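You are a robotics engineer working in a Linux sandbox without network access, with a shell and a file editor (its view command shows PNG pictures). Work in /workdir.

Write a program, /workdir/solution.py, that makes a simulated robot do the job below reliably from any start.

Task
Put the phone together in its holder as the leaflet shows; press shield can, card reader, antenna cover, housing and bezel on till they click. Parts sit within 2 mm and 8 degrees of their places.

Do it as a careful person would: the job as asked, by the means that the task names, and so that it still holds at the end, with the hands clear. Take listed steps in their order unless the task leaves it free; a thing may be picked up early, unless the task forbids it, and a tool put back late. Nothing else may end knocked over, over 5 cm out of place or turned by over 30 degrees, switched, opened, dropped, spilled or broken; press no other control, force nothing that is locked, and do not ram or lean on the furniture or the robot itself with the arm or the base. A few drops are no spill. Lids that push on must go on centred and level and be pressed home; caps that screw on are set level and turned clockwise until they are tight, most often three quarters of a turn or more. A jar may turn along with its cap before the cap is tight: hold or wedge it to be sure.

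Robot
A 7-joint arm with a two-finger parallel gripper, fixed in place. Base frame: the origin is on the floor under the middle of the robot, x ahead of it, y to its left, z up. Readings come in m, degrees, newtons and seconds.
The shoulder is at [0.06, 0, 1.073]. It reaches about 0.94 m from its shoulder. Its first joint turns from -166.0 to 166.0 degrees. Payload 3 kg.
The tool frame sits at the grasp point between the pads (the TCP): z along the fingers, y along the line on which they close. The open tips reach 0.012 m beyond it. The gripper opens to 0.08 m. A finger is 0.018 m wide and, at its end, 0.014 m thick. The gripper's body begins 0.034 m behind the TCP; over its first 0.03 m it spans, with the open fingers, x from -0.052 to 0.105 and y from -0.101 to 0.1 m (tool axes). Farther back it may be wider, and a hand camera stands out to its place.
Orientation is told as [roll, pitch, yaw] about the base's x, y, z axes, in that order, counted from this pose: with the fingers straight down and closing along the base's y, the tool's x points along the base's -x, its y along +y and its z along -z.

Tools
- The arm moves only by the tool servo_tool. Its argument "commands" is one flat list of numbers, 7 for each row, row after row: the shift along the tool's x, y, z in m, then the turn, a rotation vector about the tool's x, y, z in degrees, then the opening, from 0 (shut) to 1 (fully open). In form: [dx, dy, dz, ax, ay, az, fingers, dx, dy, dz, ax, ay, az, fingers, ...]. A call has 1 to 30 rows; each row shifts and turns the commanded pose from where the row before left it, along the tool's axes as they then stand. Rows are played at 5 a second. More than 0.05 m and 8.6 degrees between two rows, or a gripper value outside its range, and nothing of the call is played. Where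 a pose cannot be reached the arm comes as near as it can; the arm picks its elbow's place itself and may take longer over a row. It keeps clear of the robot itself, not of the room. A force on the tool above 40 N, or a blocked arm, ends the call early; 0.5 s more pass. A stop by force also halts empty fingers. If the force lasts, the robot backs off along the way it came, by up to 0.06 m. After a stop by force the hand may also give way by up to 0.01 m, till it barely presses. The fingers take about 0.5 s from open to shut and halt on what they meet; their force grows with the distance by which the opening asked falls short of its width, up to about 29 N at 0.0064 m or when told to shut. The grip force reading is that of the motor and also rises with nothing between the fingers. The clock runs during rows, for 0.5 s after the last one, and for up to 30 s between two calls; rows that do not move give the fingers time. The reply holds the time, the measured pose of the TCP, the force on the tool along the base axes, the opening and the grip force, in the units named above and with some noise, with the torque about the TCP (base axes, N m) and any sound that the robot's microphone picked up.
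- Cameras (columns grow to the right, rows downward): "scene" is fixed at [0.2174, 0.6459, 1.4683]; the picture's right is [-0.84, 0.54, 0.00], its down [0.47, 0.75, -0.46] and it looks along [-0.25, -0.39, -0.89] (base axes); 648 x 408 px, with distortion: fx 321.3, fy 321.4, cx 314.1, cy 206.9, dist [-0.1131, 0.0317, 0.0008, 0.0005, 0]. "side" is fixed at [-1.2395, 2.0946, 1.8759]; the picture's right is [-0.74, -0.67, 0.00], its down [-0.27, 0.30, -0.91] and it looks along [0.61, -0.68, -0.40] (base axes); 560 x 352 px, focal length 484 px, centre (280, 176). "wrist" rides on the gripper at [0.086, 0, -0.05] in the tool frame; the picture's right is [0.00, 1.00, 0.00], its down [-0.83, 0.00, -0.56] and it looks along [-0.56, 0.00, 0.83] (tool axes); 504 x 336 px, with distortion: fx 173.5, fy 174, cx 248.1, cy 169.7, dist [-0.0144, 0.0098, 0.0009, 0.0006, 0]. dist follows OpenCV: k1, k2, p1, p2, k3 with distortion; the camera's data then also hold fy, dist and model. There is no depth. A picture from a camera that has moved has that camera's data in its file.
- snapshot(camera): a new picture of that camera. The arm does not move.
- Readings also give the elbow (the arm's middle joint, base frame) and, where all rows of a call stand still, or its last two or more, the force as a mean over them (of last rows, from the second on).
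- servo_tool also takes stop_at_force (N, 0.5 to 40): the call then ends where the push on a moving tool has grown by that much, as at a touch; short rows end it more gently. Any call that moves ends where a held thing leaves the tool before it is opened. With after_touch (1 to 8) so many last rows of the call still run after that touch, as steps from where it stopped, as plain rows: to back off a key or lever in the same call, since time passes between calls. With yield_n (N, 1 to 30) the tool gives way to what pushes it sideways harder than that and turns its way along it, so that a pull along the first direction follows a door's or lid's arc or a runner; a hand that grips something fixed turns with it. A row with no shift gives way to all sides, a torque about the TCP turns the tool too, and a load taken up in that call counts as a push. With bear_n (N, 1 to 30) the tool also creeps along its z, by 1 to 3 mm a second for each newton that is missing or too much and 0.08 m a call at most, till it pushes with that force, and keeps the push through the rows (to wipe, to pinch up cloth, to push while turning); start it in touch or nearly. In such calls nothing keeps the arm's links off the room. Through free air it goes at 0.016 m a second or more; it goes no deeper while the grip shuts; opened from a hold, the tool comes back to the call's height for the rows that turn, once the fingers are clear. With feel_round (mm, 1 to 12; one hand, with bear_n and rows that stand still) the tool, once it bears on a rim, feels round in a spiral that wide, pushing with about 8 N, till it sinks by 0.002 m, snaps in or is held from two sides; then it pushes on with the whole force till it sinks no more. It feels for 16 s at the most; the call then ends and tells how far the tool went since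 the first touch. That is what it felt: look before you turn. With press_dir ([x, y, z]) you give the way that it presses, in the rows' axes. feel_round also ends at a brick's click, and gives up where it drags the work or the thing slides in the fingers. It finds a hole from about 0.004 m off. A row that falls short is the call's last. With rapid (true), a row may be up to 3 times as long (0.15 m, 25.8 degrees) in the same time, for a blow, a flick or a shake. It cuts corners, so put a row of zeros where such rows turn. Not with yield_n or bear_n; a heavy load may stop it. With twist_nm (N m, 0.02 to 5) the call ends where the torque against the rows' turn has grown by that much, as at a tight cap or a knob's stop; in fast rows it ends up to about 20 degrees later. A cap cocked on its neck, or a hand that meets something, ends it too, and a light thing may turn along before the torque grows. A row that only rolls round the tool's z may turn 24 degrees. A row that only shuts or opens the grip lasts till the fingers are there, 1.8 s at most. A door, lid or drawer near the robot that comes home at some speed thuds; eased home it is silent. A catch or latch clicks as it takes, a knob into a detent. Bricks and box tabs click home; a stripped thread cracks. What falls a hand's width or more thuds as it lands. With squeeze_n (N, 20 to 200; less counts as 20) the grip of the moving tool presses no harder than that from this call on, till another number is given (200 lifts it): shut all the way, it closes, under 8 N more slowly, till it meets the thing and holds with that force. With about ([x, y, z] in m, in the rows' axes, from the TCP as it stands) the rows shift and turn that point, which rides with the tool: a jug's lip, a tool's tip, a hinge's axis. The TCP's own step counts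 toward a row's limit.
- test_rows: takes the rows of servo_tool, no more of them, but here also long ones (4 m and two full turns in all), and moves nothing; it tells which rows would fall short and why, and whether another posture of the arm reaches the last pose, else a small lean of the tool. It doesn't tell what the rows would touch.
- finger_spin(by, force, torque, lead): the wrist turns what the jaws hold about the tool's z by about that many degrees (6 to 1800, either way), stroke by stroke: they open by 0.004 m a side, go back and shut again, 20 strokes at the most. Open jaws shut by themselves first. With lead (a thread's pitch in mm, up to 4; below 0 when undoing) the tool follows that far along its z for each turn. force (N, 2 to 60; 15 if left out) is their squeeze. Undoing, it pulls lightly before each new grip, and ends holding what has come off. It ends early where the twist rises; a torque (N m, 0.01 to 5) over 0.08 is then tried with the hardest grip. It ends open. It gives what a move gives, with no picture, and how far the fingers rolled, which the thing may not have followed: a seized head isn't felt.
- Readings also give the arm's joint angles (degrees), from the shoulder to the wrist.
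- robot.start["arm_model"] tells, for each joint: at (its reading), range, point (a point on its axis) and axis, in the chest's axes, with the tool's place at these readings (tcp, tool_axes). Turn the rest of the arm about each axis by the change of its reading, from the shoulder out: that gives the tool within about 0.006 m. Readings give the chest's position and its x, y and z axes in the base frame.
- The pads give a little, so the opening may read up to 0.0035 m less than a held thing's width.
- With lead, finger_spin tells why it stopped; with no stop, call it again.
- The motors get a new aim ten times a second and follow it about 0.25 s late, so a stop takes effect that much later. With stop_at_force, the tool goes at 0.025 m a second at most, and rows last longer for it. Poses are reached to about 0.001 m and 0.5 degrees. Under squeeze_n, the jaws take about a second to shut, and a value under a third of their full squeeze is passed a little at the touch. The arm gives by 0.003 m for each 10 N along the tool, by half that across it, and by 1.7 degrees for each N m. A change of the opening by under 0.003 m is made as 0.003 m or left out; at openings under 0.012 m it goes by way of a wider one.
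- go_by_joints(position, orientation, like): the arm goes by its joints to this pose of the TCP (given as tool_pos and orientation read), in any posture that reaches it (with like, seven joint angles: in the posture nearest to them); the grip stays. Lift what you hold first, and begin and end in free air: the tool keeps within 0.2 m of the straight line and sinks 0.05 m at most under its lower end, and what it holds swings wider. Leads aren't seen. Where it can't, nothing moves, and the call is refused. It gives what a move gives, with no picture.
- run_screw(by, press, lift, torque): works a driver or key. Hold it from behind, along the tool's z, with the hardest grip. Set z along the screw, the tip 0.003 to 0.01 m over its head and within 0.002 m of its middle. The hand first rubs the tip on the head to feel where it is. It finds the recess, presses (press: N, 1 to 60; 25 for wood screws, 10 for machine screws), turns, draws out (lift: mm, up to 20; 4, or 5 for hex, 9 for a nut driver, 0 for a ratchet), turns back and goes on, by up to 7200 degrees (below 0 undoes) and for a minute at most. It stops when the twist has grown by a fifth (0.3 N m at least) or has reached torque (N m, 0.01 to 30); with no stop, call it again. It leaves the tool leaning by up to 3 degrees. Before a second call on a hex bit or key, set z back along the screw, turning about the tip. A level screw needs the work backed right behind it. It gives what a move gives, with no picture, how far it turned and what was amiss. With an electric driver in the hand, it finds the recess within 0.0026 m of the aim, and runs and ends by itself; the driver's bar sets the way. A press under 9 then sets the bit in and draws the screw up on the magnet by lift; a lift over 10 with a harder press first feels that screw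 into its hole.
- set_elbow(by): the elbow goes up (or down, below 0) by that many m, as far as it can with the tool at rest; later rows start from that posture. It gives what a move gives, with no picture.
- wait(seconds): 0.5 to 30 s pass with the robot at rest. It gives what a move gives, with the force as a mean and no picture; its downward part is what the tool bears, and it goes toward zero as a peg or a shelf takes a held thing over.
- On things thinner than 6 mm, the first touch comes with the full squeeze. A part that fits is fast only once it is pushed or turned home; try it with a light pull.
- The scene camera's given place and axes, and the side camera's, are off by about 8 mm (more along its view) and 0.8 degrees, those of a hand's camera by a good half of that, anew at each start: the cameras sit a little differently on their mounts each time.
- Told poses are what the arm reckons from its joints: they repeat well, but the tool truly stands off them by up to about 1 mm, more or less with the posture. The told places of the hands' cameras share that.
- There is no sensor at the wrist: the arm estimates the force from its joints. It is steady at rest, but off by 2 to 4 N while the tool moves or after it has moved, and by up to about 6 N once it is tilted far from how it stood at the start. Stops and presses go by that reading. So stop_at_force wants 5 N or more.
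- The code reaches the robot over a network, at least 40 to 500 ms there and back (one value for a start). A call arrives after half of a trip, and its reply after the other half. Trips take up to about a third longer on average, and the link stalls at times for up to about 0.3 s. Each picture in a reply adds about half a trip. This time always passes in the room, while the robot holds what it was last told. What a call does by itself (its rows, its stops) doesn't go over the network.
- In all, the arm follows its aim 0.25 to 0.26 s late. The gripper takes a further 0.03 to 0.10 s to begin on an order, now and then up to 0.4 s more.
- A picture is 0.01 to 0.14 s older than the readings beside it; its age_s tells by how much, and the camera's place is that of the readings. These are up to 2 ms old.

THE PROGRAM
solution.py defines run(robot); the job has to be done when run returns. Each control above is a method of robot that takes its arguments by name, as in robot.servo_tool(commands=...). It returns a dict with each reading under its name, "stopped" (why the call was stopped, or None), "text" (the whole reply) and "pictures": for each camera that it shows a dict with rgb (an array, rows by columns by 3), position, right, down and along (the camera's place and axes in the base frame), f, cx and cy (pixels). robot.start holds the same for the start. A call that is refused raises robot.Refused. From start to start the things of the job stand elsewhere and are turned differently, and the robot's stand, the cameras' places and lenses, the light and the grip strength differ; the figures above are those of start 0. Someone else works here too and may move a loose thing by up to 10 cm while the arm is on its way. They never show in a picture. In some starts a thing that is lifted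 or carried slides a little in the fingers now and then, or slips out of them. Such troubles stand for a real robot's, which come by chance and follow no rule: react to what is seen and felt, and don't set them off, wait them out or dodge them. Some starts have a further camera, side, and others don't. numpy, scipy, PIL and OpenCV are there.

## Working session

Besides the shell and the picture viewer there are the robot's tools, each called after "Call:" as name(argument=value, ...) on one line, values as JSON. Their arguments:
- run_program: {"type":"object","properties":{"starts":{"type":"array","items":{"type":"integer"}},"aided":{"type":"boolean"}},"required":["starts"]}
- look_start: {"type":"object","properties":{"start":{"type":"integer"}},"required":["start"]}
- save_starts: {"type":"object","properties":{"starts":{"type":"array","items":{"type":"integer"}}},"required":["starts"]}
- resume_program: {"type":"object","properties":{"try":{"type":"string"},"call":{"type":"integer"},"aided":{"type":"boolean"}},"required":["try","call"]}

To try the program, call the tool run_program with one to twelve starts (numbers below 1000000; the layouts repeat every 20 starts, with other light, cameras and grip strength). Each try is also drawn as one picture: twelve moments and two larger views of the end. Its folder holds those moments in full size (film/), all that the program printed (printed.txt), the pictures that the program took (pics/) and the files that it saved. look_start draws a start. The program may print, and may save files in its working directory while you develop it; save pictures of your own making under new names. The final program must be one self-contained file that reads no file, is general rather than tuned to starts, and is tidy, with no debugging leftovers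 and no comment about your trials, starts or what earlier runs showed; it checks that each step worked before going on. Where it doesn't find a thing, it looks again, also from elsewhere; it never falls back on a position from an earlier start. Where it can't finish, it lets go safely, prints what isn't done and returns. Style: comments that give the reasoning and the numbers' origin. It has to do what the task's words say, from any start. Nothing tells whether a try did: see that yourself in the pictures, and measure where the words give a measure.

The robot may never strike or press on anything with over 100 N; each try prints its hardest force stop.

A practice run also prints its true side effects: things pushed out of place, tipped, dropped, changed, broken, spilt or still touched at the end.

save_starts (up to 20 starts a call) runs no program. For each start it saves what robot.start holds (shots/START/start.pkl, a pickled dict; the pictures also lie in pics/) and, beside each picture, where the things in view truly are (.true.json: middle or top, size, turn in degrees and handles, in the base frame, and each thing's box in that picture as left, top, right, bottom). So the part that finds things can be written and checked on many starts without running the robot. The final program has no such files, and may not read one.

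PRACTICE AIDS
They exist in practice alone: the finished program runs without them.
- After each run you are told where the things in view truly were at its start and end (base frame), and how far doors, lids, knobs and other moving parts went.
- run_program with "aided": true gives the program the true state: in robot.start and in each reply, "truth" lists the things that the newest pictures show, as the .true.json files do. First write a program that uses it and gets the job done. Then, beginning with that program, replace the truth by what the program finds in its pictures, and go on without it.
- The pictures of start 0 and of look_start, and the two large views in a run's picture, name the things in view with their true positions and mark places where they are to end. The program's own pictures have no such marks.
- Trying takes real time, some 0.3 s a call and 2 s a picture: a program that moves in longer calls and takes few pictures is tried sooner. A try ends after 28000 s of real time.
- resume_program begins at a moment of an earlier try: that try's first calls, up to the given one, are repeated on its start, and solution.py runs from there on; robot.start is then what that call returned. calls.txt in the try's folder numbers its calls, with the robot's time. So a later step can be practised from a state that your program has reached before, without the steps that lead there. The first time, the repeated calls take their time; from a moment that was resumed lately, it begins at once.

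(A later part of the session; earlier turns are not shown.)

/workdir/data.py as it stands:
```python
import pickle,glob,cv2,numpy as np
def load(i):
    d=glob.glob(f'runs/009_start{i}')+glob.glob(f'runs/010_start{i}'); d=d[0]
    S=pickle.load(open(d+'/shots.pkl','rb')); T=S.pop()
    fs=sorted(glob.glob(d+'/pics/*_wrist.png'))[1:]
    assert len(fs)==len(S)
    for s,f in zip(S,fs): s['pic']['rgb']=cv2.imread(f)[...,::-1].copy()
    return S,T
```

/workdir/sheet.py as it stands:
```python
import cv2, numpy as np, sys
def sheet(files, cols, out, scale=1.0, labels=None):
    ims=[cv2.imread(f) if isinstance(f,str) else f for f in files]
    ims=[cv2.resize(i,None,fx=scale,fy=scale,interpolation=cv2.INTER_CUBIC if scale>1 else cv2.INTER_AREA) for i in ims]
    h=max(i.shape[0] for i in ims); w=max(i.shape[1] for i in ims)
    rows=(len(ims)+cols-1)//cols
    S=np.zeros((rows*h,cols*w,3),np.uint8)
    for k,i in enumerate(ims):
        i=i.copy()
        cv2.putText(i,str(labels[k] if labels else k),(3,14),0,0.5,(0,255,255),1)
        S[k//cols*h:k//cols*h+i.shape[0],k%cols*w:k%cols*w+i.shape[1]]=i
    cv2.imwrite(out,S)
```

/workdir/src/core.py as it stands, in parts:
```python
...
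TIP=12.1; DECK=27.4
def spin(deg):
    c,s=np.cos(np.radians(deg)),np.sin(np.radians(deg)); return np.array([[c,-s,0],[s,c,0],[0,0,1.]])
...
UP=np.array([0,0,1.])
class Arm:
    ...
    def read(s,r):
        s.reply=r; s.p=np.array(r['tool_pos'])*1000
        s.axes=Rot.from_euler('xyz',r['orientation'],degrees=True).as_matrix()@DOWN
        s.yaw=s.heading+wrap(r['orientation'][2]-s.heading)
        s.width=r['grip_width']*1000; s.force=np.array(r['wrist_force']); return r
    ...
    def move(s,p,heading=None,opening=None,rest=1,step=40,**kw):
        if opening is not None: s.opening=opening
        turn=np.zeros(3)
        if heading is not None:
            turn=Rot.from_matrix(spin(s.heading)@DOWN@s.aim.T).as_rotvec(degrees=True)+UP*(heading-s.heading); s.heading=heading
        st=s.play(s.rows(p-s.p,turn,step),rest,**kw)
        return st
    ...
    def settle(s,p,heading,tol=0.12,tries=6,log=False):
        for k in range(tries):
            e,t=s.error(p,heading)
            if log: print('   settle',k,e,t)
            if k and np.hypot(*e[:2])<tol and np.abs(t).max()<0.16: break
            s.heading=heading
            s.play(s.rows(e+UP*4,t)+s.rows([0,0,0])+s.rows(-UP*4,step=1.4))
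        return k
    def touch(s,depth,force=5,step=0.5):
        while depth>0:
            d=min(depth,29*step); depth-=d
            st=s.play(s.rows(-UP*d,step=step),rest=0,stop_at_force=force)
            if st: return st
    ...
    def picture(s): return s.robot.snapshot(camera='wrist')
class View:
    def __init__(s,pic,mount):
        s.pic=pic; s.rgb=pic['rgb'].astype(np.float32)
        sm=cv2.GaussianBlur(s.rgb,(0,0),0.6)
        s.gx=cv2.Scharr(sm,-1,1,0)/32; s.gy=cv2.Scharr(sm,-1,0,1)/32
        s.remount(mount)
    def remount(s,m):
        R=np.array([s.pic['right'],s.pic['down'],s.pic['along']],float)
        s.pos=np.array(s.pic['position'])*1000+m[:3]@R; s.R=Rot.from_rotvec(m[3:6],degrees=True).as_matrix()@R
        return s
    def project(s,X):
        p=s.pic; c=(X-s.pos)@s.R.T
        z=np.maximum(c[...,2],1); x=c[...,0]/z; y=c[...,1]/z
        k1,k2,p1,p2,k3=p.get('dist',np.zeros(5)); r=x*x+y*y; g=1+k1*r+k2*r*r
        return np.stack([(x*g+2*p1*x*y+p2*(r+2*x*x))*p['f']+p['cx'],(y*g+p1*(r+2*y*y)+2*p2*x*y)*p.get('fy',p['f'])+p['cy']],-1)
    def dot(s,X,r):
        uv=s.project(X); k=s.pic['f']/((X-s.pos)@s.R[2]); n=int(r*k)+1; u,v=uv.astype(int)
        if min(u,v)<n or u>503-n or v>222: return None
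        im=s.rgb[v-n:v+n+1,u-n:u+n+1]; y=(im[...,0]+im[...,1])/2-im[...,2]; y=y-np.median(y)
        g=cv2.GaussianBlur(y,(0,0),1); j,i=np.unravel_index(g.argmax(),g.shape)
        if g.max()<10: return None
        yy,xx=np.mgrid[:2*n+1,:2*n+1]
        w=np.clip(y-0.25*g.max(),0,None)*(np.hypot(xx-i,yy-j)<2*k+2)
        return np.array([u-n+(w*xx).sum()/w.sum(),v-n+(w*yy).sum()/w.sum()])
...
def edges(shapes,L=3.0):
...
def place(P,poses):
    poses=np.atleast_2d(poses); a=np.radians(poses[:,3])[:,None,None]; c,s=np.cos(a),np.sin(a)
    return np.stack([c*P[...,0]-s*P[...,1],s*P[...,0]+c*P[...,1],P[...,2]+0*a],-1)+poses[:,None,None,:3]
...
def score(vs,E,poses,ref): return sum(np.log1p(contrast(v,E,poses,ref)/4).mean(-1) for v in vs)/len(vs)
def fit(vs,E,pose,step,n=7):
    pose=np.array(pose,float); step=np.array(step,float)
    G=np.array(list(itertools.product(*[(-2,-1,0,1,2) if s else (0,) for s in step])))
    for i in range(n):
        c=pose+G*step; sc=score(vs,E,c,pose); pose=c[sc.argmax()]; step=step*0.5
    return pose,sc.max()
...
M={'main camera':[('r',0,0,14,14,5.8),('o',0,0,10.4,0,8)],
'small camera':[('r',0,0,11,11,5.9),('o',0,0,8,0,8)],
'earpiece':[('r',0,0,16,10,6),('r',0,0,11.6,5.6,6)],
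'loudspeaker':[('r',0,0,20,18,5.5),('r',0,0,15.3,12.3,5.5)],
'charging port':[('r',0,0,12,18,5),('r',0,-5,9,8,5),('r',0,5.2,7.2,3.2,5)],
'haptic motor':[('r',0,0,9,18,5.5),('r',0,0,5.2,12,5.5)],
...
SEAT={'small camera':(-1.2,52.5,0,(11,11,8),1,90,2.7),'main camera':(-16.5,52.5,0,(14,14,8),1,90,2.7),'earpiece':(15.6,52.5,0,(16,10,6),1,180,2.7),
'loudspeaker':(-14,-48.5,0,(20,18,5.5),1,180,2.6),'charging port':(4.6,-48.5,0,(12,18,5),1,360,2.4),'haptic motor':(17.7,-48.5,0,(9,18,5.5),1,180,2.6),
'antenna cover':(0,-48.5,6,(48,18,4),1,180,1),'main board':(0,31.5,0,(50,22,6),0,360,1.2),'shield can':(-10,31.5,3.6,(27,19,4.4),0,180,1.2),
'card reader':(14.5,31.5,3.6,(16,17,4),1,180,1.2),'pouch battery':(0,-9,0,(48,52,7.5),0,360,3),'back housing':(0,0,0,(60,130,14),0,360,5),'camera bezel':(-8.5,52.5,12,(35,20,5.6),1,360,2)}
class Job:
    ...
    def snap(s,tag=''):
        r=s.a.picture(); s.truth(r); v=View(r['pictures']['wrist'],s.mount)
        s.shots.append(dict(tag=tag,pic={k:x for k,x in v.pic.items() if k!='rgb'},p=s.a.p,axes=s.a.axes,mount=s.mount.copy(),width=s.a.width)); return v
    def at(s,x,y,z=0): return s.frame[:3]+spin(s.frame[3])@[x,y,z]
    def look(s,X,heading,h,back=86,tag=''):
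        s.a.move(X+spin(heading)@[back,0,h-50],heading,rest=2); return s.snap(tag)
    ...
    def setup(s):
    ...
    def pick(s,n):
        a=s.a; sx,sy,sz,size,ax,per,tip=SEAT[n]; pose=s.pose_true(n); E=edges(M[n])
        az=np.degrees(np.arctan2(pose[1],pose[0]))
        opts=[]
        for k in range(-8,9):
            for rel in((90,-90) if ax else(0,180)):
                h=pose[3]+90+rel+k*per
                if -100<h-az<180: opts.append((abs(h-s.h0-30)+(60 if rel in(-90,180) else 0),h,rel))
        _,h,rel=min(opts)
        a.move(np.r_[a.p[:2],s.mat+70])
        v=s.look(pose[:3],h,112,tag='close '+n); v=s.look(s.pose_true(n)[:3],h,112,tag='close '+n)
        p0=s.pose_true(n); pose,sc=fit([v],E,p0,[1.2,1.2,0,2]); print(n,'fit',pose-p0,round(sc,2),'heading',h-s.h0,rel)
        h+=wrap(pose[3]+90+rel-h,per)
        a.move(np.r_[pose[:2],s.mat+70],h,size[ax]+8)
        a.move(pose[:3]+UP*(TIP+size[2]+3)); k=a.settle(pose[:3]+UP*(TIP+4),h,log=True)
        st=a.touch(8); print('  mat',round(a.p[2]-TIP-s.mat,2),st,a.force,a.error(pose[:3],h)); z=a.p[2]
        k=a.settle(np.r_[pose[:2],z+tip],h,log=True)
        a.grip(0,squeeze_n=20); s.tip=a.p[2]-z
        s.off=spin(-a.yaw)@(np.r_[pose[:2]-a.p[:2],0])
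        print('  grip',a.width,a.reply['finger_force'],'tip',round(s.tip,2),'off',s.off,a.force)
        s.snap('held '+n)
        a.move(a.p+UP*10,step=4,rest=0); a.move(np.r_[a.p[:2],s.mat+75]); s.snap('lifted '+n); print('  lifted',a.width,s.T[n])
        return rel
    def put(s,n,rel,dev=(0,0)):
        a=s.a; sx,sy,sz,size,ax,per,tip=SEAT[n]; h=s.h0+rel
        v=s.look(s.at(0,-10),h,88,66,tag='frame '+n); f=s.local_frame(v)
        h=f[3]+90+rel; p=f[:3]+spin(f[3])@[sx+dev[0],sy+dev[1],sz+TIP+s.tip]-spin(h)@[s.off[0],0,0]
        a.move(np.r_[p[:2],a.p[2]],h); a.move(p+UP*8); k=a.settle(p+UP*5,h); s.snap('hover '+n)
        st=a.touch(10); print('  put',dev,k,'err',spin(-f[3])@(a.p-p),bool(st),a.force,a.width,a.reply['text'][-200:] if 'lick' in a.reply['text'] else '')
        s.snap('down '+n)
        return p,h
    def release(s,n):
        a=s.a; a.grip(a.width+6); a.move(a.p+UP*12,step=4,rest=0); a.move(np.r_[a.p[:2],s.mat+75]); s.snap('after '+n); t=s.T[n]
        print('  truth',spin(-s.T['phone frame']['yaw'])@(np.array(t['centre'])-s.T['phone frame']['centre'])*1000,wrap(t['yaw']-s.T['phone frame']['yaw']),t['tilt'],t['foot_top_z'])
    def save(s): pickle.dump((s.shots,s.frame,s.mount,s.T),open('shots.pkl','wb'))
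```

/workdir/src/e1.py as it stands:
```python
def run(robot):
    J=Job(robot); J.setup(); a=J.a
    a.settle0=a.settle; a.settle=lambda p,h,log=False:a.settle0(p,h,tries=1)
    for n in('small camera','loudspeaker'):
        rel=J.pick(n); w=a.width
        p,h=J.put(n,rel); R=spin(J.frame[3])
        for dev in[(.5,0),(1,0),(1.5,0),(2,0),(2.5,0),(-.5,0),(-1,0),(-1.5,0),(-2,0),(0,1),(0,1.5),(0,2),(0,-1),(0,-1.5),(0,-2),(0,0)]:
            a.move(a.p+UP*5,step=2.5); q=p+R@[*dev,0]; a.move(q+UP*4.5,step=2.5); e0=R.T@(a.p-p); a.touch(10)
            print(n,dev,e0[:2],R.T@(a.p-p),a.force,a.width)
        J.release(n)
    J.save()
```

```bash
cd /workdir && cat > show2.py <<'E'
import sys; sys.path.insert(0,'src')
from core import *
import glob,re
from sheet import sheet
def load(run):
    d=glob.glob(f'runs/{run}')[0]; D=pickle.load(open(d+'/shots.pkl','rb')); S=D[0]
    fs=sorted(glob.glob(d+'/pics/*_wrist.png'),key=lambda f:int(f.split('/')[-1].split('_')[0]))[1:]
    for s,f in zip(S,fs): s['pic']['rgb']=cv2.imread(f)[...,::-1].copy(); s['file']=f
    return D
if __name__=='__main__':
    S,frame,mount,T=load(sys.argv[1]); ims=[];L=[]
    for s in S:
        if not re.search(sys.argv[2],s['tag']): continue
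        v=View(s['pic'],mount); k=6; x0,y0=205,185
        im=cv2.resize(np.uint8(np.clip(255*(v.rgb[y0:y0+80,x0:x0+85,::-1]/255)**.6,0,255)),None,fx=k,fy=k,interpolation=cv2.INTER_CUBIC)
        for sg in(-1,1):
            w=(s['width']+.9)/2*sg
            q=np.array([[9,w,12.1],[9,w+sg*13.5,12.1],[9,w+sg*13.5,-3],[9,w,-3],[9,w,12.1],[-9,w,12.1]])@s['axes'].T+s['p']
            uv=(v.project(q)-[x0,y0]+.5)*k-.5; cv2.polylines(im,[np.int32(uv*16)],False,(0,255,0),1,16,4)
        ims.append(im); L.append(s['tag'])
    sheet(ims[:12],4,'v/a.png',0.95,L)
E
python3 show2.py '014*' 'held|lifted|hover|down'
```

```text
(no output)
```

View /workdir/v/a.png

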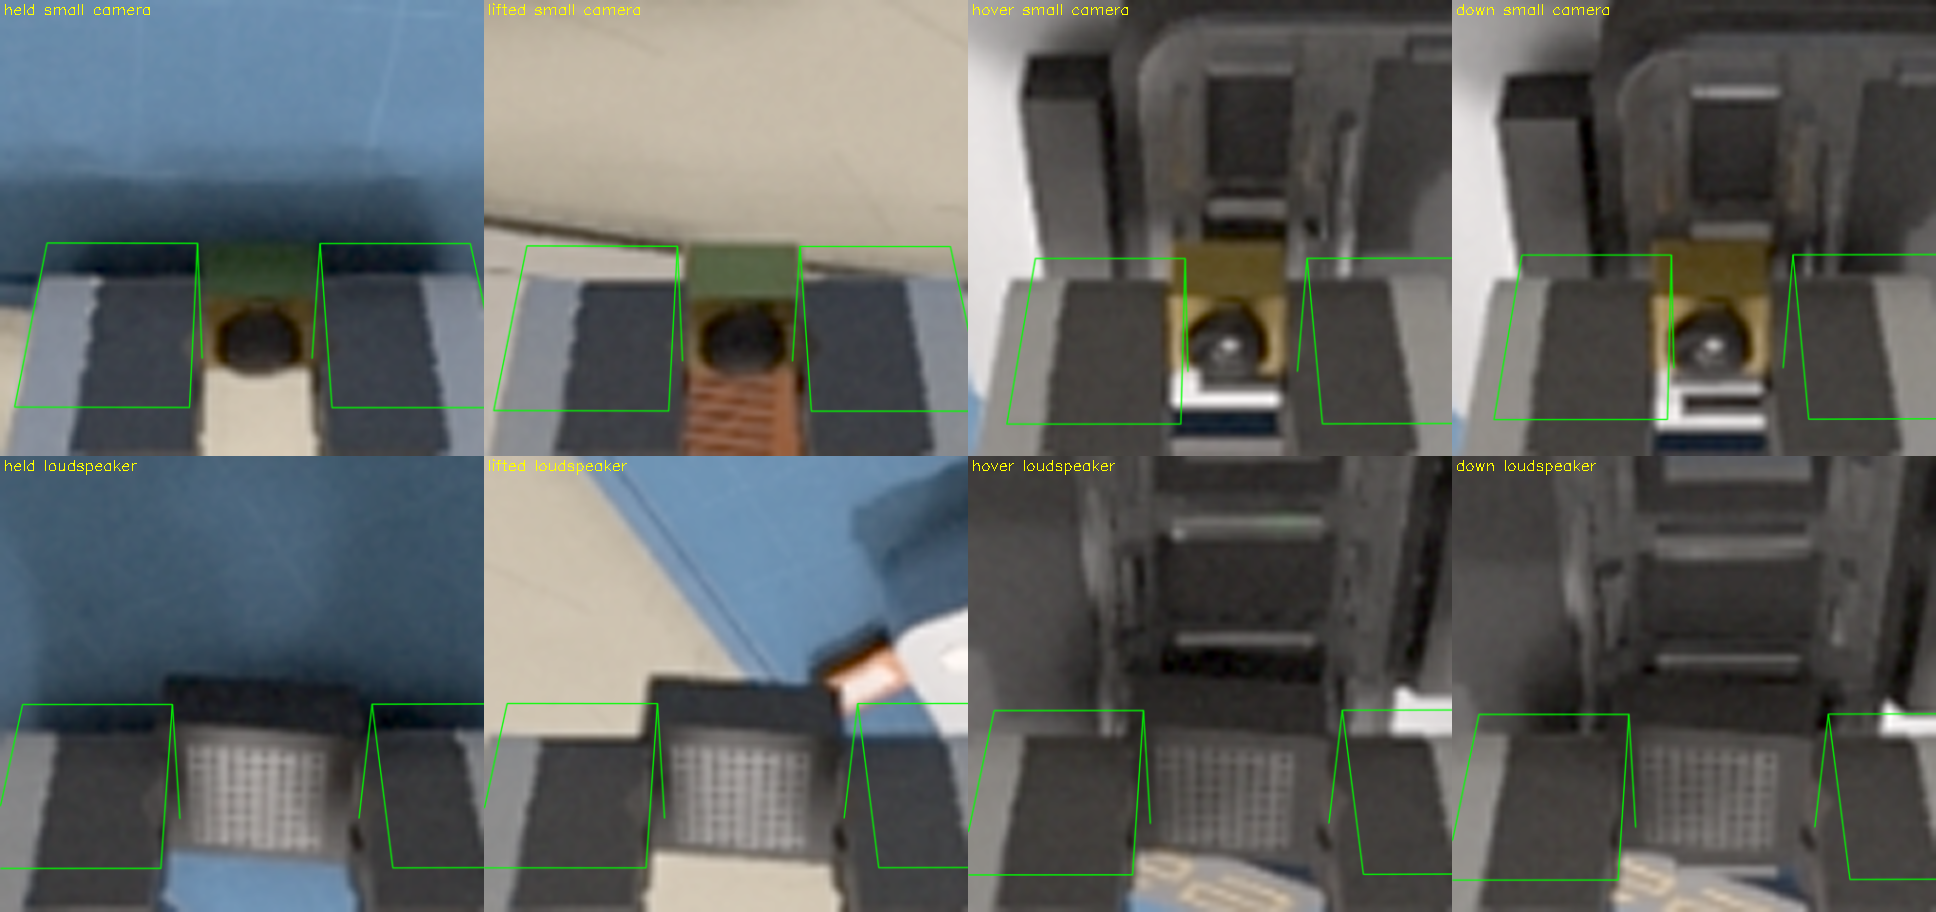

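```bash
cd /workdir && python3 - <<'E'
from show2 import *
for run in('014*','012*'):
    S,frame,mount,T=load(run)
    for s in S[:22]:
        p=s['pic']; R=np.array([p['right'],p['down'],p['along']])
        d=np.array(p['position'])*1000-s['p']
        Q=R@s['axes']
        Q0=np.array([[0,1,0],[-.83,0,-.56],[-.56,0,.83]]); 
        print('%-22s'%s['tag'],round(np.degrees(np.arctan2(-s['axes'][1,0],-s['axes'][0,0]))),s['axes'].T@d,Rot.from_matrix(Q0.T@Q).as_rotvec(degrees=True))
E
```

```text
                       63 [ 84.75  -0.34 -49.6 ] [-0.03  0.18 -0.09]
                       45 [ 84.43   0.14 -49.8 ] [-0.11  0.14 -0.  ]
                       45 [ 84.43   0.43 -49.8 ] [-0.09  0.15 -0.07]
                       45 [ 84.59   0.36 -49.55] [-0.07  0.23 -0.09]
                       -45 [ 86.46   1.76 -49.45] [-0.06  0.33 -0.06]
                       -45 [ 86.67   1.55 -49.95] [-0.06  0.32 -0.05]
                       45 [ 84.87   0.46 -49.75] [-0.13  0.2   0.01]
                       45 [ 84.5    0.45 -49.6 ] [-0.06  0.15 -0.08]
                       135 [ 86.09  -1.76 -49.6 ] [ 0.09  0.11 -0.02]
                       135 [ 86.02  -1.55 -49.4 ] [ 0.08  0.09 -0.03]
                       -145 [ 87.68  -0.5  -49.59] [ 0.04  0.22 -0.09]
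                       -145 [ 87.63  -0.57 -49.79] [ 0.05  0.24 -0.01]
close small camera     48 [ 84.68   0.01 -49.65] [-0.07  0.2  -0.04]
close small camera     48 [ 84.6    0.08 -49.75] [-0.08  0.2  -0.05]
held small camera      50 [ 84.67   0.08 -49.8 ] [-0.11  0.18 -0.01]
lifted small camera    50 [ 84.85   0.45 -49.6 ] [-0.12  0.19 -0.01]
frame small camera     135 [ 85.97  -1.84 -49.81] [ 0.03  0.12 -0.07]
hover small camera     135 [ 86.06  -1.73 -49.41] [-0.    0.1  -0.06]
down small camera      135 [ 85.99  -1.94 -49.71] [ 0.02  0.11 -0.07]
after small camera     135 [ 85.86  -1.77 -49.45] [ 0.04  0.17 -0.02]
close loudspeaker      108 [ 85.23  -1.36 -49.61] [ 0.03  0.12 -0.04]
close loudspeaker      108 [ 85.23  -1.36 -49.51] [ 0.02  0.13 -0.02]
                       50 [ 88.23  -0.05 -49.65] [0.09 0.05 0.03]
                       45 [ 88.14   0.   -49.39] [-0.03  0.11  0.07]
                       45 [ 88.07   0.27 -49.49] [-0.    0.12  0.05]
                       45 [ 88.35   0.13 -49.49] [-0.01  0.1   0.04]
                       -45 [ 86.14  -2.14 -49.45] [-0.14  0.22  0.11]
                       -45 [ 86.29  -1.7  -49.35] [-0.12  0.21  0.02]
                       45 [ 88.19  -0.13 -49.35] [ 0.05  0.1  -0.01]
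                       45 [ 87.98  -0.21 -49.45] [0.03 0.11 0.08]
                       135 [ 86.05   1.96 -49.45] [0.14 0.15 0.02]
                       135 [ 86.13   2.1  -49.5 ] [0.14 0.24 0.01]
                       -145 [ 84.48   0.15 -49.45] [0.04 0.36 0.03]
                       -145 [ 84.24   0.13 -49.7 ] [0.09 0.31 0.1 ]
close small camera     35 [ 88.2   -0.2  -49.75] [-0.03  0.14  0.07]
close small camera     35 [ 87.94  -0.31 -49.7 ] [-0.02  0.03  0.09]
held small camera      35 [ 88.13  -0.2  -49.45] [-0.06  0.09  0.1 ]
lifted small camera    35 [ 88.36  -0.2  -49.35] [0.07 0.21 0.05]
frame small camera     135 [ 86.16   1.95 -49.55] [0.13 0.26 0.08]
hover small camera     135 [ 85.97   1.62 -50.15] [0.19 0.2  0.07]
down small camera      135 [ 86.18   1.83 -49.65] [0.14 0.22 0.08]
frame small camera     135 [ 86.33   1.74 -49.65] [0.21 0.2  0.08]
hover small camera     135 [ 85.95   1.9  -49.6 ] [0.16 0.15 0.11]
down small camera      135 [ 86.09   1.94 -49.59] [0.11 0.15 0.01]
```

```bash
cd /workdir && cat > k1.py <<'E'
import sys; sys.path.insert(0,'src')
from core import *
from data import load
for n in range(0,20,2):
    S,T=load(n)
    P=np.array([s['p'] for s in S])*1000; A=np.array([s['R'] for s in S]); C=np.array([s['pic']['position'] for s in S])*1000
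    Q=np.array([[s['pic']['right'],s['pic']['down'],s['pic']['along']] for s in S])
    def res(x):
        W=Rot.from_rotvec(x[3:6],degrees=True).as_matrix()
        c=P+A@x[6:9]; c=(c-c.mean(0))@W.T+c.mean(0)+x[:3]
        Q0=Rot.from_rotvec(x[9:12],degrees=True).as_matrix()@np.array([[0,1,0],[-.829,0,-.5592],[-.5592,0,.829]])
        e=Rot.from_matrix(Q.transpose(0,2,1)@Q0@A.transpose(0,2,1)@W.T).as_rotvec(degrees=True)
        return np.c_[c-C,e*2]
    x=least_squares(lambda x:res(x).ravel(),np.r_[np.zeros(6),86,0,-50,0,0,0]).x
    print(n,x,res(x).std(0)/[1,1,1,2,2,2])
E
python3 k1.py
```

```text
0 [ -0.71   1.2    5.04  -0.02  -0.02   0.01  86.2    0.   -44.82   0.21   0.03  -0.03] [0.15 0.15 0.2  0.03 0.03 0.03]
2 [  0.76  -1.15   0.1    0.01   0.03  -0.02  86.17   0.02 -49.73   0.22  -0.02   0.03] [0.17 0.14 0.14 0.03 0.03 0.03]
4 [  1.    -1.63  -3.95   0.03   0.01  -0.01  86.18   0.04 -53.51   0.21   0.01  -0.02] [0.15 0.18 0.17 0.03 0.03 0.03]
6 [  0.82  -1.17  12.89  -0.    -0.01   0.01  86.22   0.02 -36.85   0.23   0.06  -0.08] [0.2  0.18 0.25 0.03 0.03 0.04]
8 [ -0.9   -1.31  -1.66  -0.03   0.05  -0.01  86.22  -0.02 -51.42   0.22  -0.    -0.02] [0.18 0.17 0.18 0.04 0.03 0.04]
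10 [ -1.39  -1.31  -2.7   -0.07   0.06  -0.02  86.26  -0.02 -52.3    0.21  -0.05   0.06] [0.15 0.18 0.21 0.03 0.03 0.03]
12 [  0.55   1.83  -1.76   0.01   0.01   0.03  86.24   0.01 -51.41   0.23   0.02  -0.07] [0.16 0.16 0.15 0.03 0.04 0.03]
14 [ -0.81  -1.14  -0.97   0.04  -0.06  -0.02  86.18  -0.03 -50.78   0.21  -0.07   0.11] [0.17 0.19 0.17 0.03 0.03 0.04]
16 [ -0.77  -1.48   7.9    0.04  -0.03  -0.    86.2   -0.01 -41.73   0.24  -0.     0.01] [0.13 0.16 0.15 0.03 0.03 0.03]
18 [  1.25  -1.25  -2.02  -0.02  -0.01  -0.02  86.16  -0.02 -51.73   0.22  -0.07   0.1 ] [0.16 0.17 0.17 0.02 0.03 0.03]
```

```bash
cd /workdir/src && python3 - <<'E'
s=open('core.py').read()
s=s.replace("""        R=np.array([s.pic['right'],s.pic['down'],s.pic['along']],float)
        s.pos=np.array(s.pic['position'])*1000+m[:3]@R; s.R=Rot.from_rotvec(m[3:6],degrees=True).as_matrix()@R
""","""        R=CAM@s.pic['axes'].T
        s.pos=s.pic['tcp']+s.pic['axes']@([86,0,-50]+m[:3]); s.R=Rot.from_rotvec(m[3:6],degrees=True).as_matrix()@R
""")
s=s.replace("class View:","CAM=np.array([[0,1,0],[-.829,0,-.5592],[-.5592,0,.829]])\nclass View:")
s=s.replace("v=View(r['pictures']['wrist'],s.mount)","v=View(dict(r['pictures']['wrist'],tcp=s.a.p,axes=s.a.axes),s.mount)")
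open('core.py','w').write(s)
E
cat core.py e1.py > ../solution.py
```

```text
(no output)
```

Call:
run_program(starts=[15], aided=true)

```text
start 15: the program ran to its end; ended at 255 s after 178 calls; force stops 0; side effects: none; picture: runs/015_start15/film.png
truly, at the start (base frame, m): main camera middle [0.049, 0.566, 0.751], turned -34.0 degrees; small camera middle [0.429, 0.489, 0.751], turned 48.0 degrees; earpiece middle [0.292, 0.299, 0.75], turned 118.0 degrees; loudspeaker middle [0.378, 0.508, 0.75], turned 108.0 degrees; charging port middle [0.366, 0.442, 0.749], turned -51.0 degrees; haptic motor middle [0.339, 0.559, 0.75], turned 148.0 degrees; main board middle [0.1, 0.497, 0.75], turned -51.0 degrees; pouch battery middle [0.222, 0.619, 0.751], turned -45.0 degrees; shield can middle [0.318, 0.403, 0.749], turned 47.0 degrees; card reader middle [0.303, 0.614, 0.749], turned 153.0 degrees; antenna cover middle [0.158, 0.54, 0.749], turned -168.0 degrees; back housing middle [0.12, 0.636, 0.754], turned -45.0 degrees; camera bezel middle [0.223, 0.37, 0.75], turned -53.0 degrees
truly, at the end (base frame, m): main camera middle [0.049, 0.566, 0.751], turned -34.0 degrees; small camera middle [0.287, 0.543, 0.778], turned 135.0 degrees; loudspeaker middle [0.208, 0.48, 0.778], turned 134.0 degrees; haptic motor middle [0.339, 0.559, 0.75], turned 148.0 degrees; main board middle [0.1, 0.497, 0.75], turned -51.0 degrees; pouch battery middle [0.222, 0.619, 0.751], turned -45.0 degrees; card reader middle [0.303, 0.614, 0.749], turned 153.0 degrees; antenna cover middle [0.158, 0.54, 0.749], turned -168.0 degrees; back housing middle [0.12, 0.636, 0.754], turned -45.0 degrees; camera bezel middle [0.223, 0.37, 0.75],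 turned -53.0 degrees; phone frame middle [0.251, 0.506, 0.774], turned -45.0 degrees; work tray middle [0.251, 0.506, 0.756], turned -45.0 degrees; phone leaflet middle [0.483, 0.71, 0.873], turned -53.0 degrees
1.15] [0.35 0.94 2.3 ] [ 0.9 -0.9 -0.9] 10.1
small camera (0, 1.5) [0.35 1.36] [-0.42  2.    2.5 ] [-0.1 -1.2  0.5] 10.1
small camera (0, 2) [0.56 1.29] [0.21 2.07 2.4 ] [ 1.5 -2.4 -0.1] 10.1
small camera (0, -1) [-0.43 -0.83] [-0.5  -0.61  1.4 ] [ 0.5 -1.5 -0.4] 10.1
small camera (0, -1.5) [ 0.28 -1.68] [ 0.35 -0.62  2.  ] [ 0.2 -1.5 -1. ] 10.1
small camera (0, -2) [-0.43 -1.82] [-0.29 -2.1   2.4 ] [ 0.2 -0.8  0. ] 10.1
small camera (0, 0) [0.14 0.3 ] [0.28 0.3  1.6 ] [-0.6 -1.2 -1.3] 10.1
  truth [-1.41 52.33  4.  ] -179.0 0 [0.774, 0.782]
loudspeaker fit [-0.15  2.47  0.    0.03] 1.27 heading 63.0 90
  mat 0.7 stopped in row 12: the force on the tool changed by as much as was asked; the commanded pose now lies on the row's line, as far along as the tool got [ 0.2 -1.  -0.3] (array([ -0.55,  -0.63, -12.8 ]), array([ 0.09, -0.29, -0.27]))
  grip 17.1 16.5 tip 2.8 off [ 0.03 -0.48  0.  ] [ 0.2 -1.3 -1.2]
  lifted 17.1 {'name': 'loudspeaker', 'centre': [0.378, 0.508, 0.81], 'size': [0.02, 0.018, 0.006], 'yaw': 108.0, 'tilt': 0, 'foot_top_z': [0.807, 0.812]}
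  local frame 4 [-0.46 -0.4   0.  ] 0.03 [ 0.01  0.07  0.1   0.08 -0.14 -0.14  0.05  0.11  0.08]
  put (0, 0) 0 err [-0.4  -0.05  2.8 ] True [-0.4 -0.3  1.1] 17.1 
loudspeaker (0.5, 0) [-0.12 -0.05] [-0.33 -0.12  2.9 ] [-0.7 -0.9  0.9] 17.1
loudspeaker (1, 0) [-0.05 -0.26] [ 0.51 -0.4   2.6 ] [-0.1 -1.1  0.7] 17.1
loudspeaker (1.5, 0) [1.43 0.66] [1.22 0.59 2.6 ] [ 0.3 -0.9 -0.1] 17.1
loudspeaker (2, 0) [ 1.93 -0.26] [ 1.86 -0.19  2.5 ] [ 0.7 -0.9 -0.9] 17.1
loudspeaker (2.5, 0) [ 2.42 -0.34] [ 1.86 -0.19  2.7 ] [ 0.1 -1.3 -0.4] 17.1
loudspeaker (-0.5, 0) [0.23 0.02] [-0.69  0.52  2.  ] [-0.4 -1.9 -0.5] 17.1
loudspeaker (-1, 0) [-1.75 -0.12] [-1.82  0.1   0.3 ] [ 0.1 -1.5 -0.5] 17.1
loudspeaker (-1.5, 0) [-1.68  0.1 ] [-1.32 -0.26  0.3 ] [-0.1 -2.6 -0.2] 17.1
loudspeaker (-2, 0) [-1.75  0.31] [-2.24  0.1   0.2 ] [ 1.1 -1.8 -0.3] 17.1
loudspeaker (0, 1) [-0.19  1.3 ] [-0.4   1.23  2.5 ] [ 0.2 -2.4 -0.6] 17.1
loudspeaker (0, 1.5) [-0.12  1.23] [-0.33  1.44  2.4 ] [ 0.7 -1.1 -1.4] 17.1
loudspeaker (0, 2) [0.31 2.21] [0.16 2.21 2.9 ] [ 0.  -1.2  0.5] 17.1
loudspeaker (0, -1) [-0.69 -1.18] [-0.69 -1.04  2.7 ] [ 1.1 -0.8  0.1] 17.1
loudspeaker (0, -1.5) [-0.13 -2.45] [ 0.16 -2.45  2.5 ] [-0.1 -0.4 -0.1] 17.1
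loudspeaker (0, -2) [-0.13 -2.03] [-0.12 -1.46  2.7 ] [ 1.2 -1.4 -0.1] 17.1
loudspeaker (0, 0) [-0.12 -0.05] [-0.05 -0.12  2.2 ] [ 0.2 -2.5 -1. ] 17.1
  truth [-12.02 -48.79   4.  ] 179.0 8 [0.774, 0.782]
```

```bash
cd /workdir && head -22 runs/015_start15/printed.txt | cut -c1-200
```

```text
cal 31 [ -1.26  -1.4    5.28   0.4   -0.34   0.12 250.95 505.53 -44.89] 0.23 0.63
stopped in row 14: the force on the tool changed by as much as was asked; the commanded pose now lies on the row's line, as far along as the tool got
deck 774.0 [ 0.5 -0.9 -0.4]
cal 31 [ -1.26  -1.4    5.68   0.4   -0.34   0.12 250.95 505.53 -44.89] 0.23 0.63
small camera fit [ 0.11 -0.54  0.    0.53] 2.14 heading 3.0 90
  mat 0.5 stopped in row 14: the force on the tool changed by as much as was asked; the commanded pose now lies on the row's line, as far along as the tool got [-0.1 -1.5  0.8] (array([  0.21,   0.16,
  grip 10.1 17.5 tip 2.6 off [-0.41  0.42  0.  ] [ 0.5 -1.2 -1.6]
  lifted 10.1 {'name': 'small camera', 'centre': [0.429, 0.488, 0.811], 'size': [0.011, 0.011, 0.008], 'yaw': 50.0, 'tilt': 0, 'foot_top_z': [0.807, 0.815]}
  local frame 4 [-0.05 -0.03  0.  ] 0.02 [ 0.12 -0.08 -0.01  0.02 -0.   -0.07 -0.07  0.08  0.05]
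  put (0, 0) 0 err [0.49 0.52 1.6 ] True [-0.1 -1.  -0.5] 10.1 
small camera (0.5, 0) [0.35 0.66] [0.49 0.66 1.8 ] [-0.5 -2.  -0.2] 10.1
small camera (1, 0) [ 1.41 -0.26] [0.7  0.02 0.1 ] [ 0.5 -0.6 -0.1] 10.1
small camera (1.5, 0) [1.27 0.73] [0.92 0.8  1.8 ] [ 0.1 -0.8 -0.6] 10.1
small camera (2, 0) [ 2.33 -0.34] [ 2.47 -0.2   2.5 ] [ 0.3 -1.2  0.6] 10.1
small camera (2.5, 0) [ 2.12 -0.12] [ 2.33 -0.2   2.6 ] [-0.5 -1.7 -1.8] 10.1
small camera (-0.5, 0) [-0.57 -0.12] [-0.64 -0.19  1.8 ] [-0.5 -1.4  0.4] 10.1
small camera (-1, 0) [-1.49  0.09] [-1.13  0.02  2.7 ] [-0.2 -0.8 -0.3] 10.1
small camera (-1.5, 0) [-1.42 -0.12] [-0.57 -0.12  1.6 ] [-0.1 -2.  -1.4] 10.1
small camera (-2, 0) [-2.41 -0.54] [-2.34 -0.47  2.7 ] [ 0.4 -1.5 -0.9] 10.1
small camera (0, 1) [-0.14  1.15] [0.35 0.94 2.3 ] [ 0.9 -0.9 -0.9] 10.1
small camera (0, 1.5) [0.35 1.36] [-0.42  2.    2.5 ] [-0.1 -1.2  0.5] 10.1
small camera (0, 2) [0.56 1.29] [0.21 2.07 2.4 ] [ 1.5 -2.4 -0.1] 10.1
```

```bash
cd /workdir && cat > show3.py <<'E'
from show2 import *
def zoom(v,c,half=22,k=8,lines=(),gamma=.7):
    u,w=v.project(np.array(c,float)).astype(int); u=int(np.clip(u,half,503-half)); w=int(np.clip(w,half,335-half))
    im=cv2.resize(np.uint8(255*(v.rgb[w-half:w+half,u-half:u+half,::-1]/255)**gamma),None,fx=k,fy=k,interpolation=cv2.INTER_CUBIC)
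    for X in lines:
        for q in ((v.project(X)-[u-half,w-half]+.5)*k-.5).reshape(-1,2): cv2.circle(im,tuple(np.int32(q*16)),16,(0,255,0),-1,16,4)
    return im
if __name__=='__main__':
    S,frame,mount,T=load('015*'); ims=[]
    for s in S:
        if s['tag']=='close loudspeaker':
            v=View(s['pic'],mount); p0=np.array([378,508,746.6,108]); E=edges(M['loudspeaker'])
            p,sc=fit([v],E,p0,[1.2,1.2,0,2]); print(p,sc)
            ims+=[zoom(v,p0[:3],26,9),zoom(v,p0[:3],26,9,[place(E[0],p)])]
    sheet(ims,4,'v/a.png')
E
python3 show3.py
```

```text
[378.32 508.3  746.6  107.69] 1.4537532101742232
[377.85 510.47 746.6  108.03] 1.2714578984923492
```

View /workdir/v/a.png

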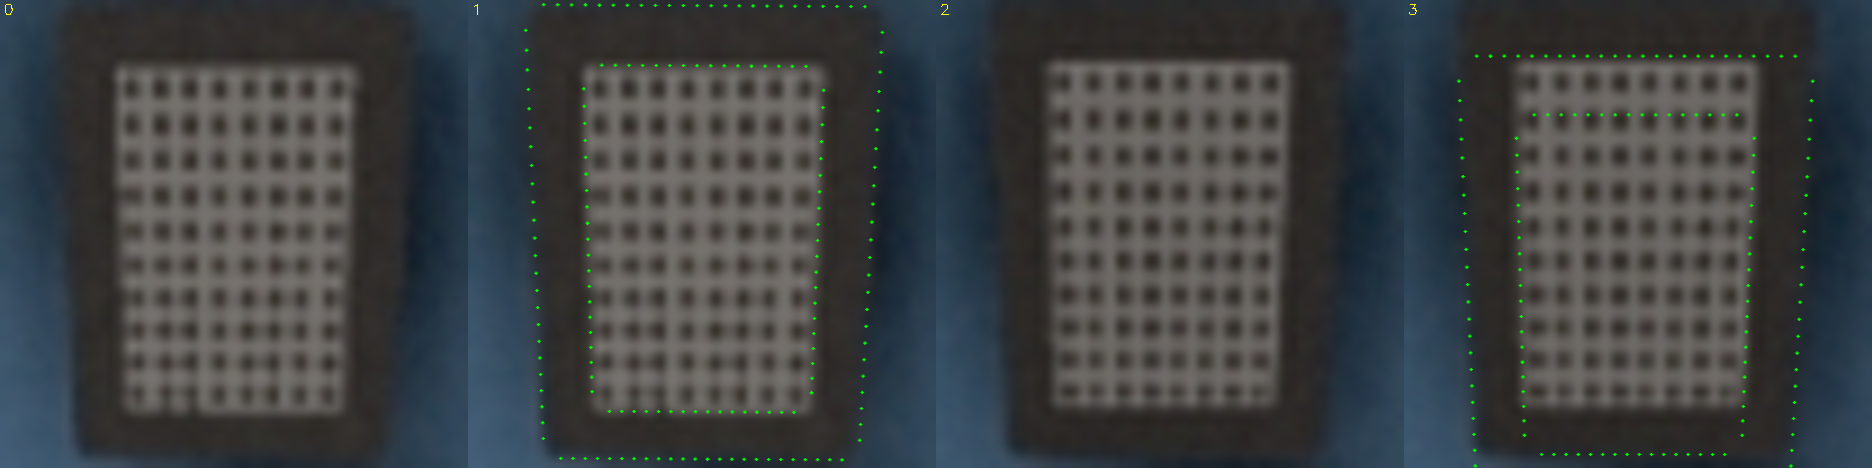

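```bash
cd /workdir/src && python3 - <<'E'
s=open('core.py').read()
a=s.index("def fit("); b=s.index("DOTS=")
s=s[:a]+'''def fit(vs,E,pose,reach=2.5,turn=4):
    pose=np.array(pose,float); size=np.abs(E[0][...,:2]).max()
    step=np.array([.4,.4,0,min(2,np.degrees(.4/size))]); span=np.array([reach,reach,0,turn])
    for i in range(5):
        G=np.array(list(itertools.product(*[np.arange(-round(r/s),round(r/s)+1)*s if r else (0,) for r,s in zip(span,step)])))
        c=pose+G; sc=np.concatenate([score(vs,E,c[i:i+500],pose) for i in range(0,len(c),500)]); pose=c[sc.argmax()]; span=step; step=step*0.5
    return pose,sc.max()
'''+s[b:]
s=s.replace("fit([v],E,p0,[1.2,1.2,0,2])","fit([v],E,p0,2,2)")
s=s.replace("v=s.look(pose[:3],h,112,tag='close '+n); v=s.look","v=s.look(pose[:3],h,112,tag='far '+n); v=s.look")
s=s.replace("print('  mat',round(a.p[2]-TIP-s.mat,2),st,","print('  mat',round(a.p[2]-TIP-s.mat,2),bool(st),")
s=s.replace("a.move(pose[:3]+UP*(TIP+size[2]+3)); k=a.settle(pose[:3]+UP*(TIP+4),h,log=True)","a.move(pose[:3]+UP*(TIP+size[2]+3)); a.move(pose[:3]+UP*(TIP+4),step=5)")
s=s.replace("k=a.settle(np.r_[pose[:2],z+tip],h,log=True)","a.move(np.r_[pose[:2],z+tip+4]); a.move(np.r_[pose[:2],z+tip],step=2.5)")
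open('core.py','w').write(s)
E
cat > e2.py <<'E'
def run(robot):
    J=Job(robot); J.setup(); a=J.a
    a.settle0=a.settle; a.settle=lambda p,h,log=False:a.settle0(p,h,tries=1)
    R=spin(J.frame[3])
    for n in SEAT:
        rel=J.pick(n); w=a.width
        if w<2: continue
        if n=='camera bezel':
            h=J.h0+rel; p=J.at(*SEAT[n][:2],SEAT[n][2]+TIP+J.tip); a.move(np.r_[p[:2],a.p[2]],h); a.move(p+UP*8); a.move(p+UP*6); a.touch(12); print('  put',R.T@(a.p-p))
        else: p,h=J.put(n,rel)
        click=n in('antenna cover','shield can','card reader','back housing','camera bezel')
        for k in range(3):
            if a.p[2]-p[2]<0.6 and not click: break
            a.move(a.p+UP*4,step=2.5); a.move(p+UP*(a.p[2]-p[2]),step=2.5); e0=R.T@(a.p-p); a.touch(10,10)
            print('   again',e0[:2],R.T@(a.p-p),a.force,a.width,[l for l in a.reply['text'].split('\n') if 'sound' in l or 'lick' in l])
        J.release(n)
        if click:
            q=J.at(*SEAT[n][:2],SEAT[n][2]+SEAT[n][3][2]+TIP); a.move(q+UP*20,opening=0); a.move(q+UP*8)
            for F in(5,10,15,20,25,30,35):
                a.touch(25,F,1); t=a.reply['text']
                print('   press',F,round(a.p[2]-TIP-J.frame[2],2),a.force,t[t.index('chest axes'):].split('\n')[1:],[k for k in a.reply if 'sound' in k])
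                a.move(a.p+UP*3)
                if 'lick' in t: break
            a.move(np.r_[a.p[:2],J.mat+75]); J.snap('pressed '+n); print('   ',J.T[n])
    J.save()
E
cat core.py e2.py > ../solution.py
```

```text
(no output)
```

Call:
run_program(starts=[8], aided=true)

```text
start 8: the program ran to its end; ended at 850 s after 548 calls; force stops 5, the hardest at 40 N; side effects: none; picture: runs/016_start8/film.png
truly, at the start (base frame, m): main camera middle [0.587, 0.426, 0.751], turned 122.0 degrees; small camera middle [0.485, 0.389, 0.751], turned -84.0 degrees; earpiece middle [0.554, 0.431, 0.75], turned 50.0 degrees; loudspeaker middle [0.435, 0.37, 0.75], turned 28.0 degrees; charging port middle [0.407, 0.409, 0.749], turned -137.0 degrees; haptic motor middle [0.631, 0.494, 0.75], turned 176.0 degrees; main board middle [0.381, 0.566, 0.75], turned -45.0 degrees; pouch battery middle [0.434, 0.619, 0.751], turned -45.0 degrees; shield can middle [0.552, 0.297, 0.749], turned -66.0 degrees; card reader middle [0.535, 0.399, 0.749], turned -33.0 degrees; antenna cover middle [0.349, 0.462, 0.749], turned 175.0 degrees; back housing middle [0.332, 0.636, 0.754], turned -45.0 degrees; camera bezel middle [0.576, 0.368, 0.75], turned -160.0 degrees; phone frame middle [0.463, 0.506, 0.774], turned -45.0 degrees; work tray middle [0.463, 0.506, 0.756], turned -45.0 degrees
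truly, at the end (base frame, m): pouch battery middle [0.457, 0.499, 0.778], turned -45.0 degrees; back housing middle [0.464, 0.506, 0.779], turned -45.0 degrees; camera bezel middle [0.495, 0.549, 0.787], turned -44.0 degrees; phone frame middle [0.464, 0.506, 0.774], turned -45.0 degrees; work tray middle [0.463, 0.506, 0.756], turned -45.0 degrees; phone leaflet middle [0.658, 0.727, 0.873], turned -34.0 degrees

camera bezel fit [ 0.1  -0.42  0.   -0.25] 1.92 heading -25.0 90
  mat 0.5 True [1.  0.7 1. ] (array([ -0.2 ,   0.88, -12.6 ]), array([-0.53,  0.87, -0.35]))
  grip 19.099999999999998 18.6 tip 2.5 off [-0.04 -0.12  0.  ] [0.7 0.2 1. ]
  lifted 19.099999999999998 {'name': 'camera bezel', 'centre': [0.575, 0.367, 0.811], 'size': [0.035, 0.02, 0.006], 'yaw': -160.0, 'tilt': 1, 'foot_top_z': [0.808, 0.814]}
  put [ 0.31  0.68 -0.5 ]
   again [-0.04  0.47] [-0.04  0.33 -0.7 ] [ 0.1 -0.7  1.4] 19.099999999999998 []
   again [0.24 0.05] [-0.4   0.54 -0.6 ] [-1.   0.3  2.9] 19.099999999999998 []
   again [-0.04 -0.1 ] [-0.47  0.61 -0.7 ] [-1.5  1.   3.3] 19.099999999999998 []
  truth [-7.78 53.03 14.  ] 0.0 0 [0.786, 0.791]
   press 5 17.2 [1.  0.2 1.4] ['stops so far: 5, the hardest at 40 N', "stopped in row 13: the force on the tool changed by as much as was asked; the commanded pose now lies on the row's line, as far along as the tool got"] []
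   press 10 17.4 [-0.1  0.5  2.3] ['stops so far: 5, the hardest at 40 N', "stopped in row 8: the force on the tool changed by as much as was asked; the commanded pose now lies on the row's line, as far along as the tool got"] []
   press 15 17.1 [-0.5 -0.2  2. ] ['stops so far: 5, the hardest at 40 N', "stopped in row 11: the force on the tool changed by as much as was asked; the commanded pose now lies on the row's line, as far along as the tool got"] []
   press 20 17.0 [-0.2  0.   3.4] ['stops so far: 5, the hardest at 40 N', "stopped in row 15: the force on the tool changed by as much as was asked; the commanded pose now lies on the row's line, as far along as the tool got"] []
   press 25 16.8 [-0.8 -0.8  5.2] ['stops so far: 5, the hardest at 40 N', "stopped in row 16: the force on the tool changed by as much as was asked; the commanded pose now lies on the row's line, as far along as the tool got"] []
   press 30 16.0 [ 2.6 -0.2  3. ] ['heard: snap', 'stops so far: 5, the hardest at 40 N', "stopped in row 19: the force on the tool changed by as much as was asked; the commanded pose now lies on the row's line, as far along as the tool got"] []
   press 35 15.8 [ 0.3 -2.5  4.7] ['stops so far: 5, the hardest at 40 N', "stopped in row 21: the force on the tool changed by as much as was asked; the commanded pose now lies on the row's line, as far along as the tool got"] []
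    {'name': 'camera bezel', 'centre': [0.495, 0.549, 0.787], 'size': [0.035, 0.02, 0.006], 'yaw': -44.0, 'tilt': 0, 'foot_top_z': [0.784, 0.79]}
```

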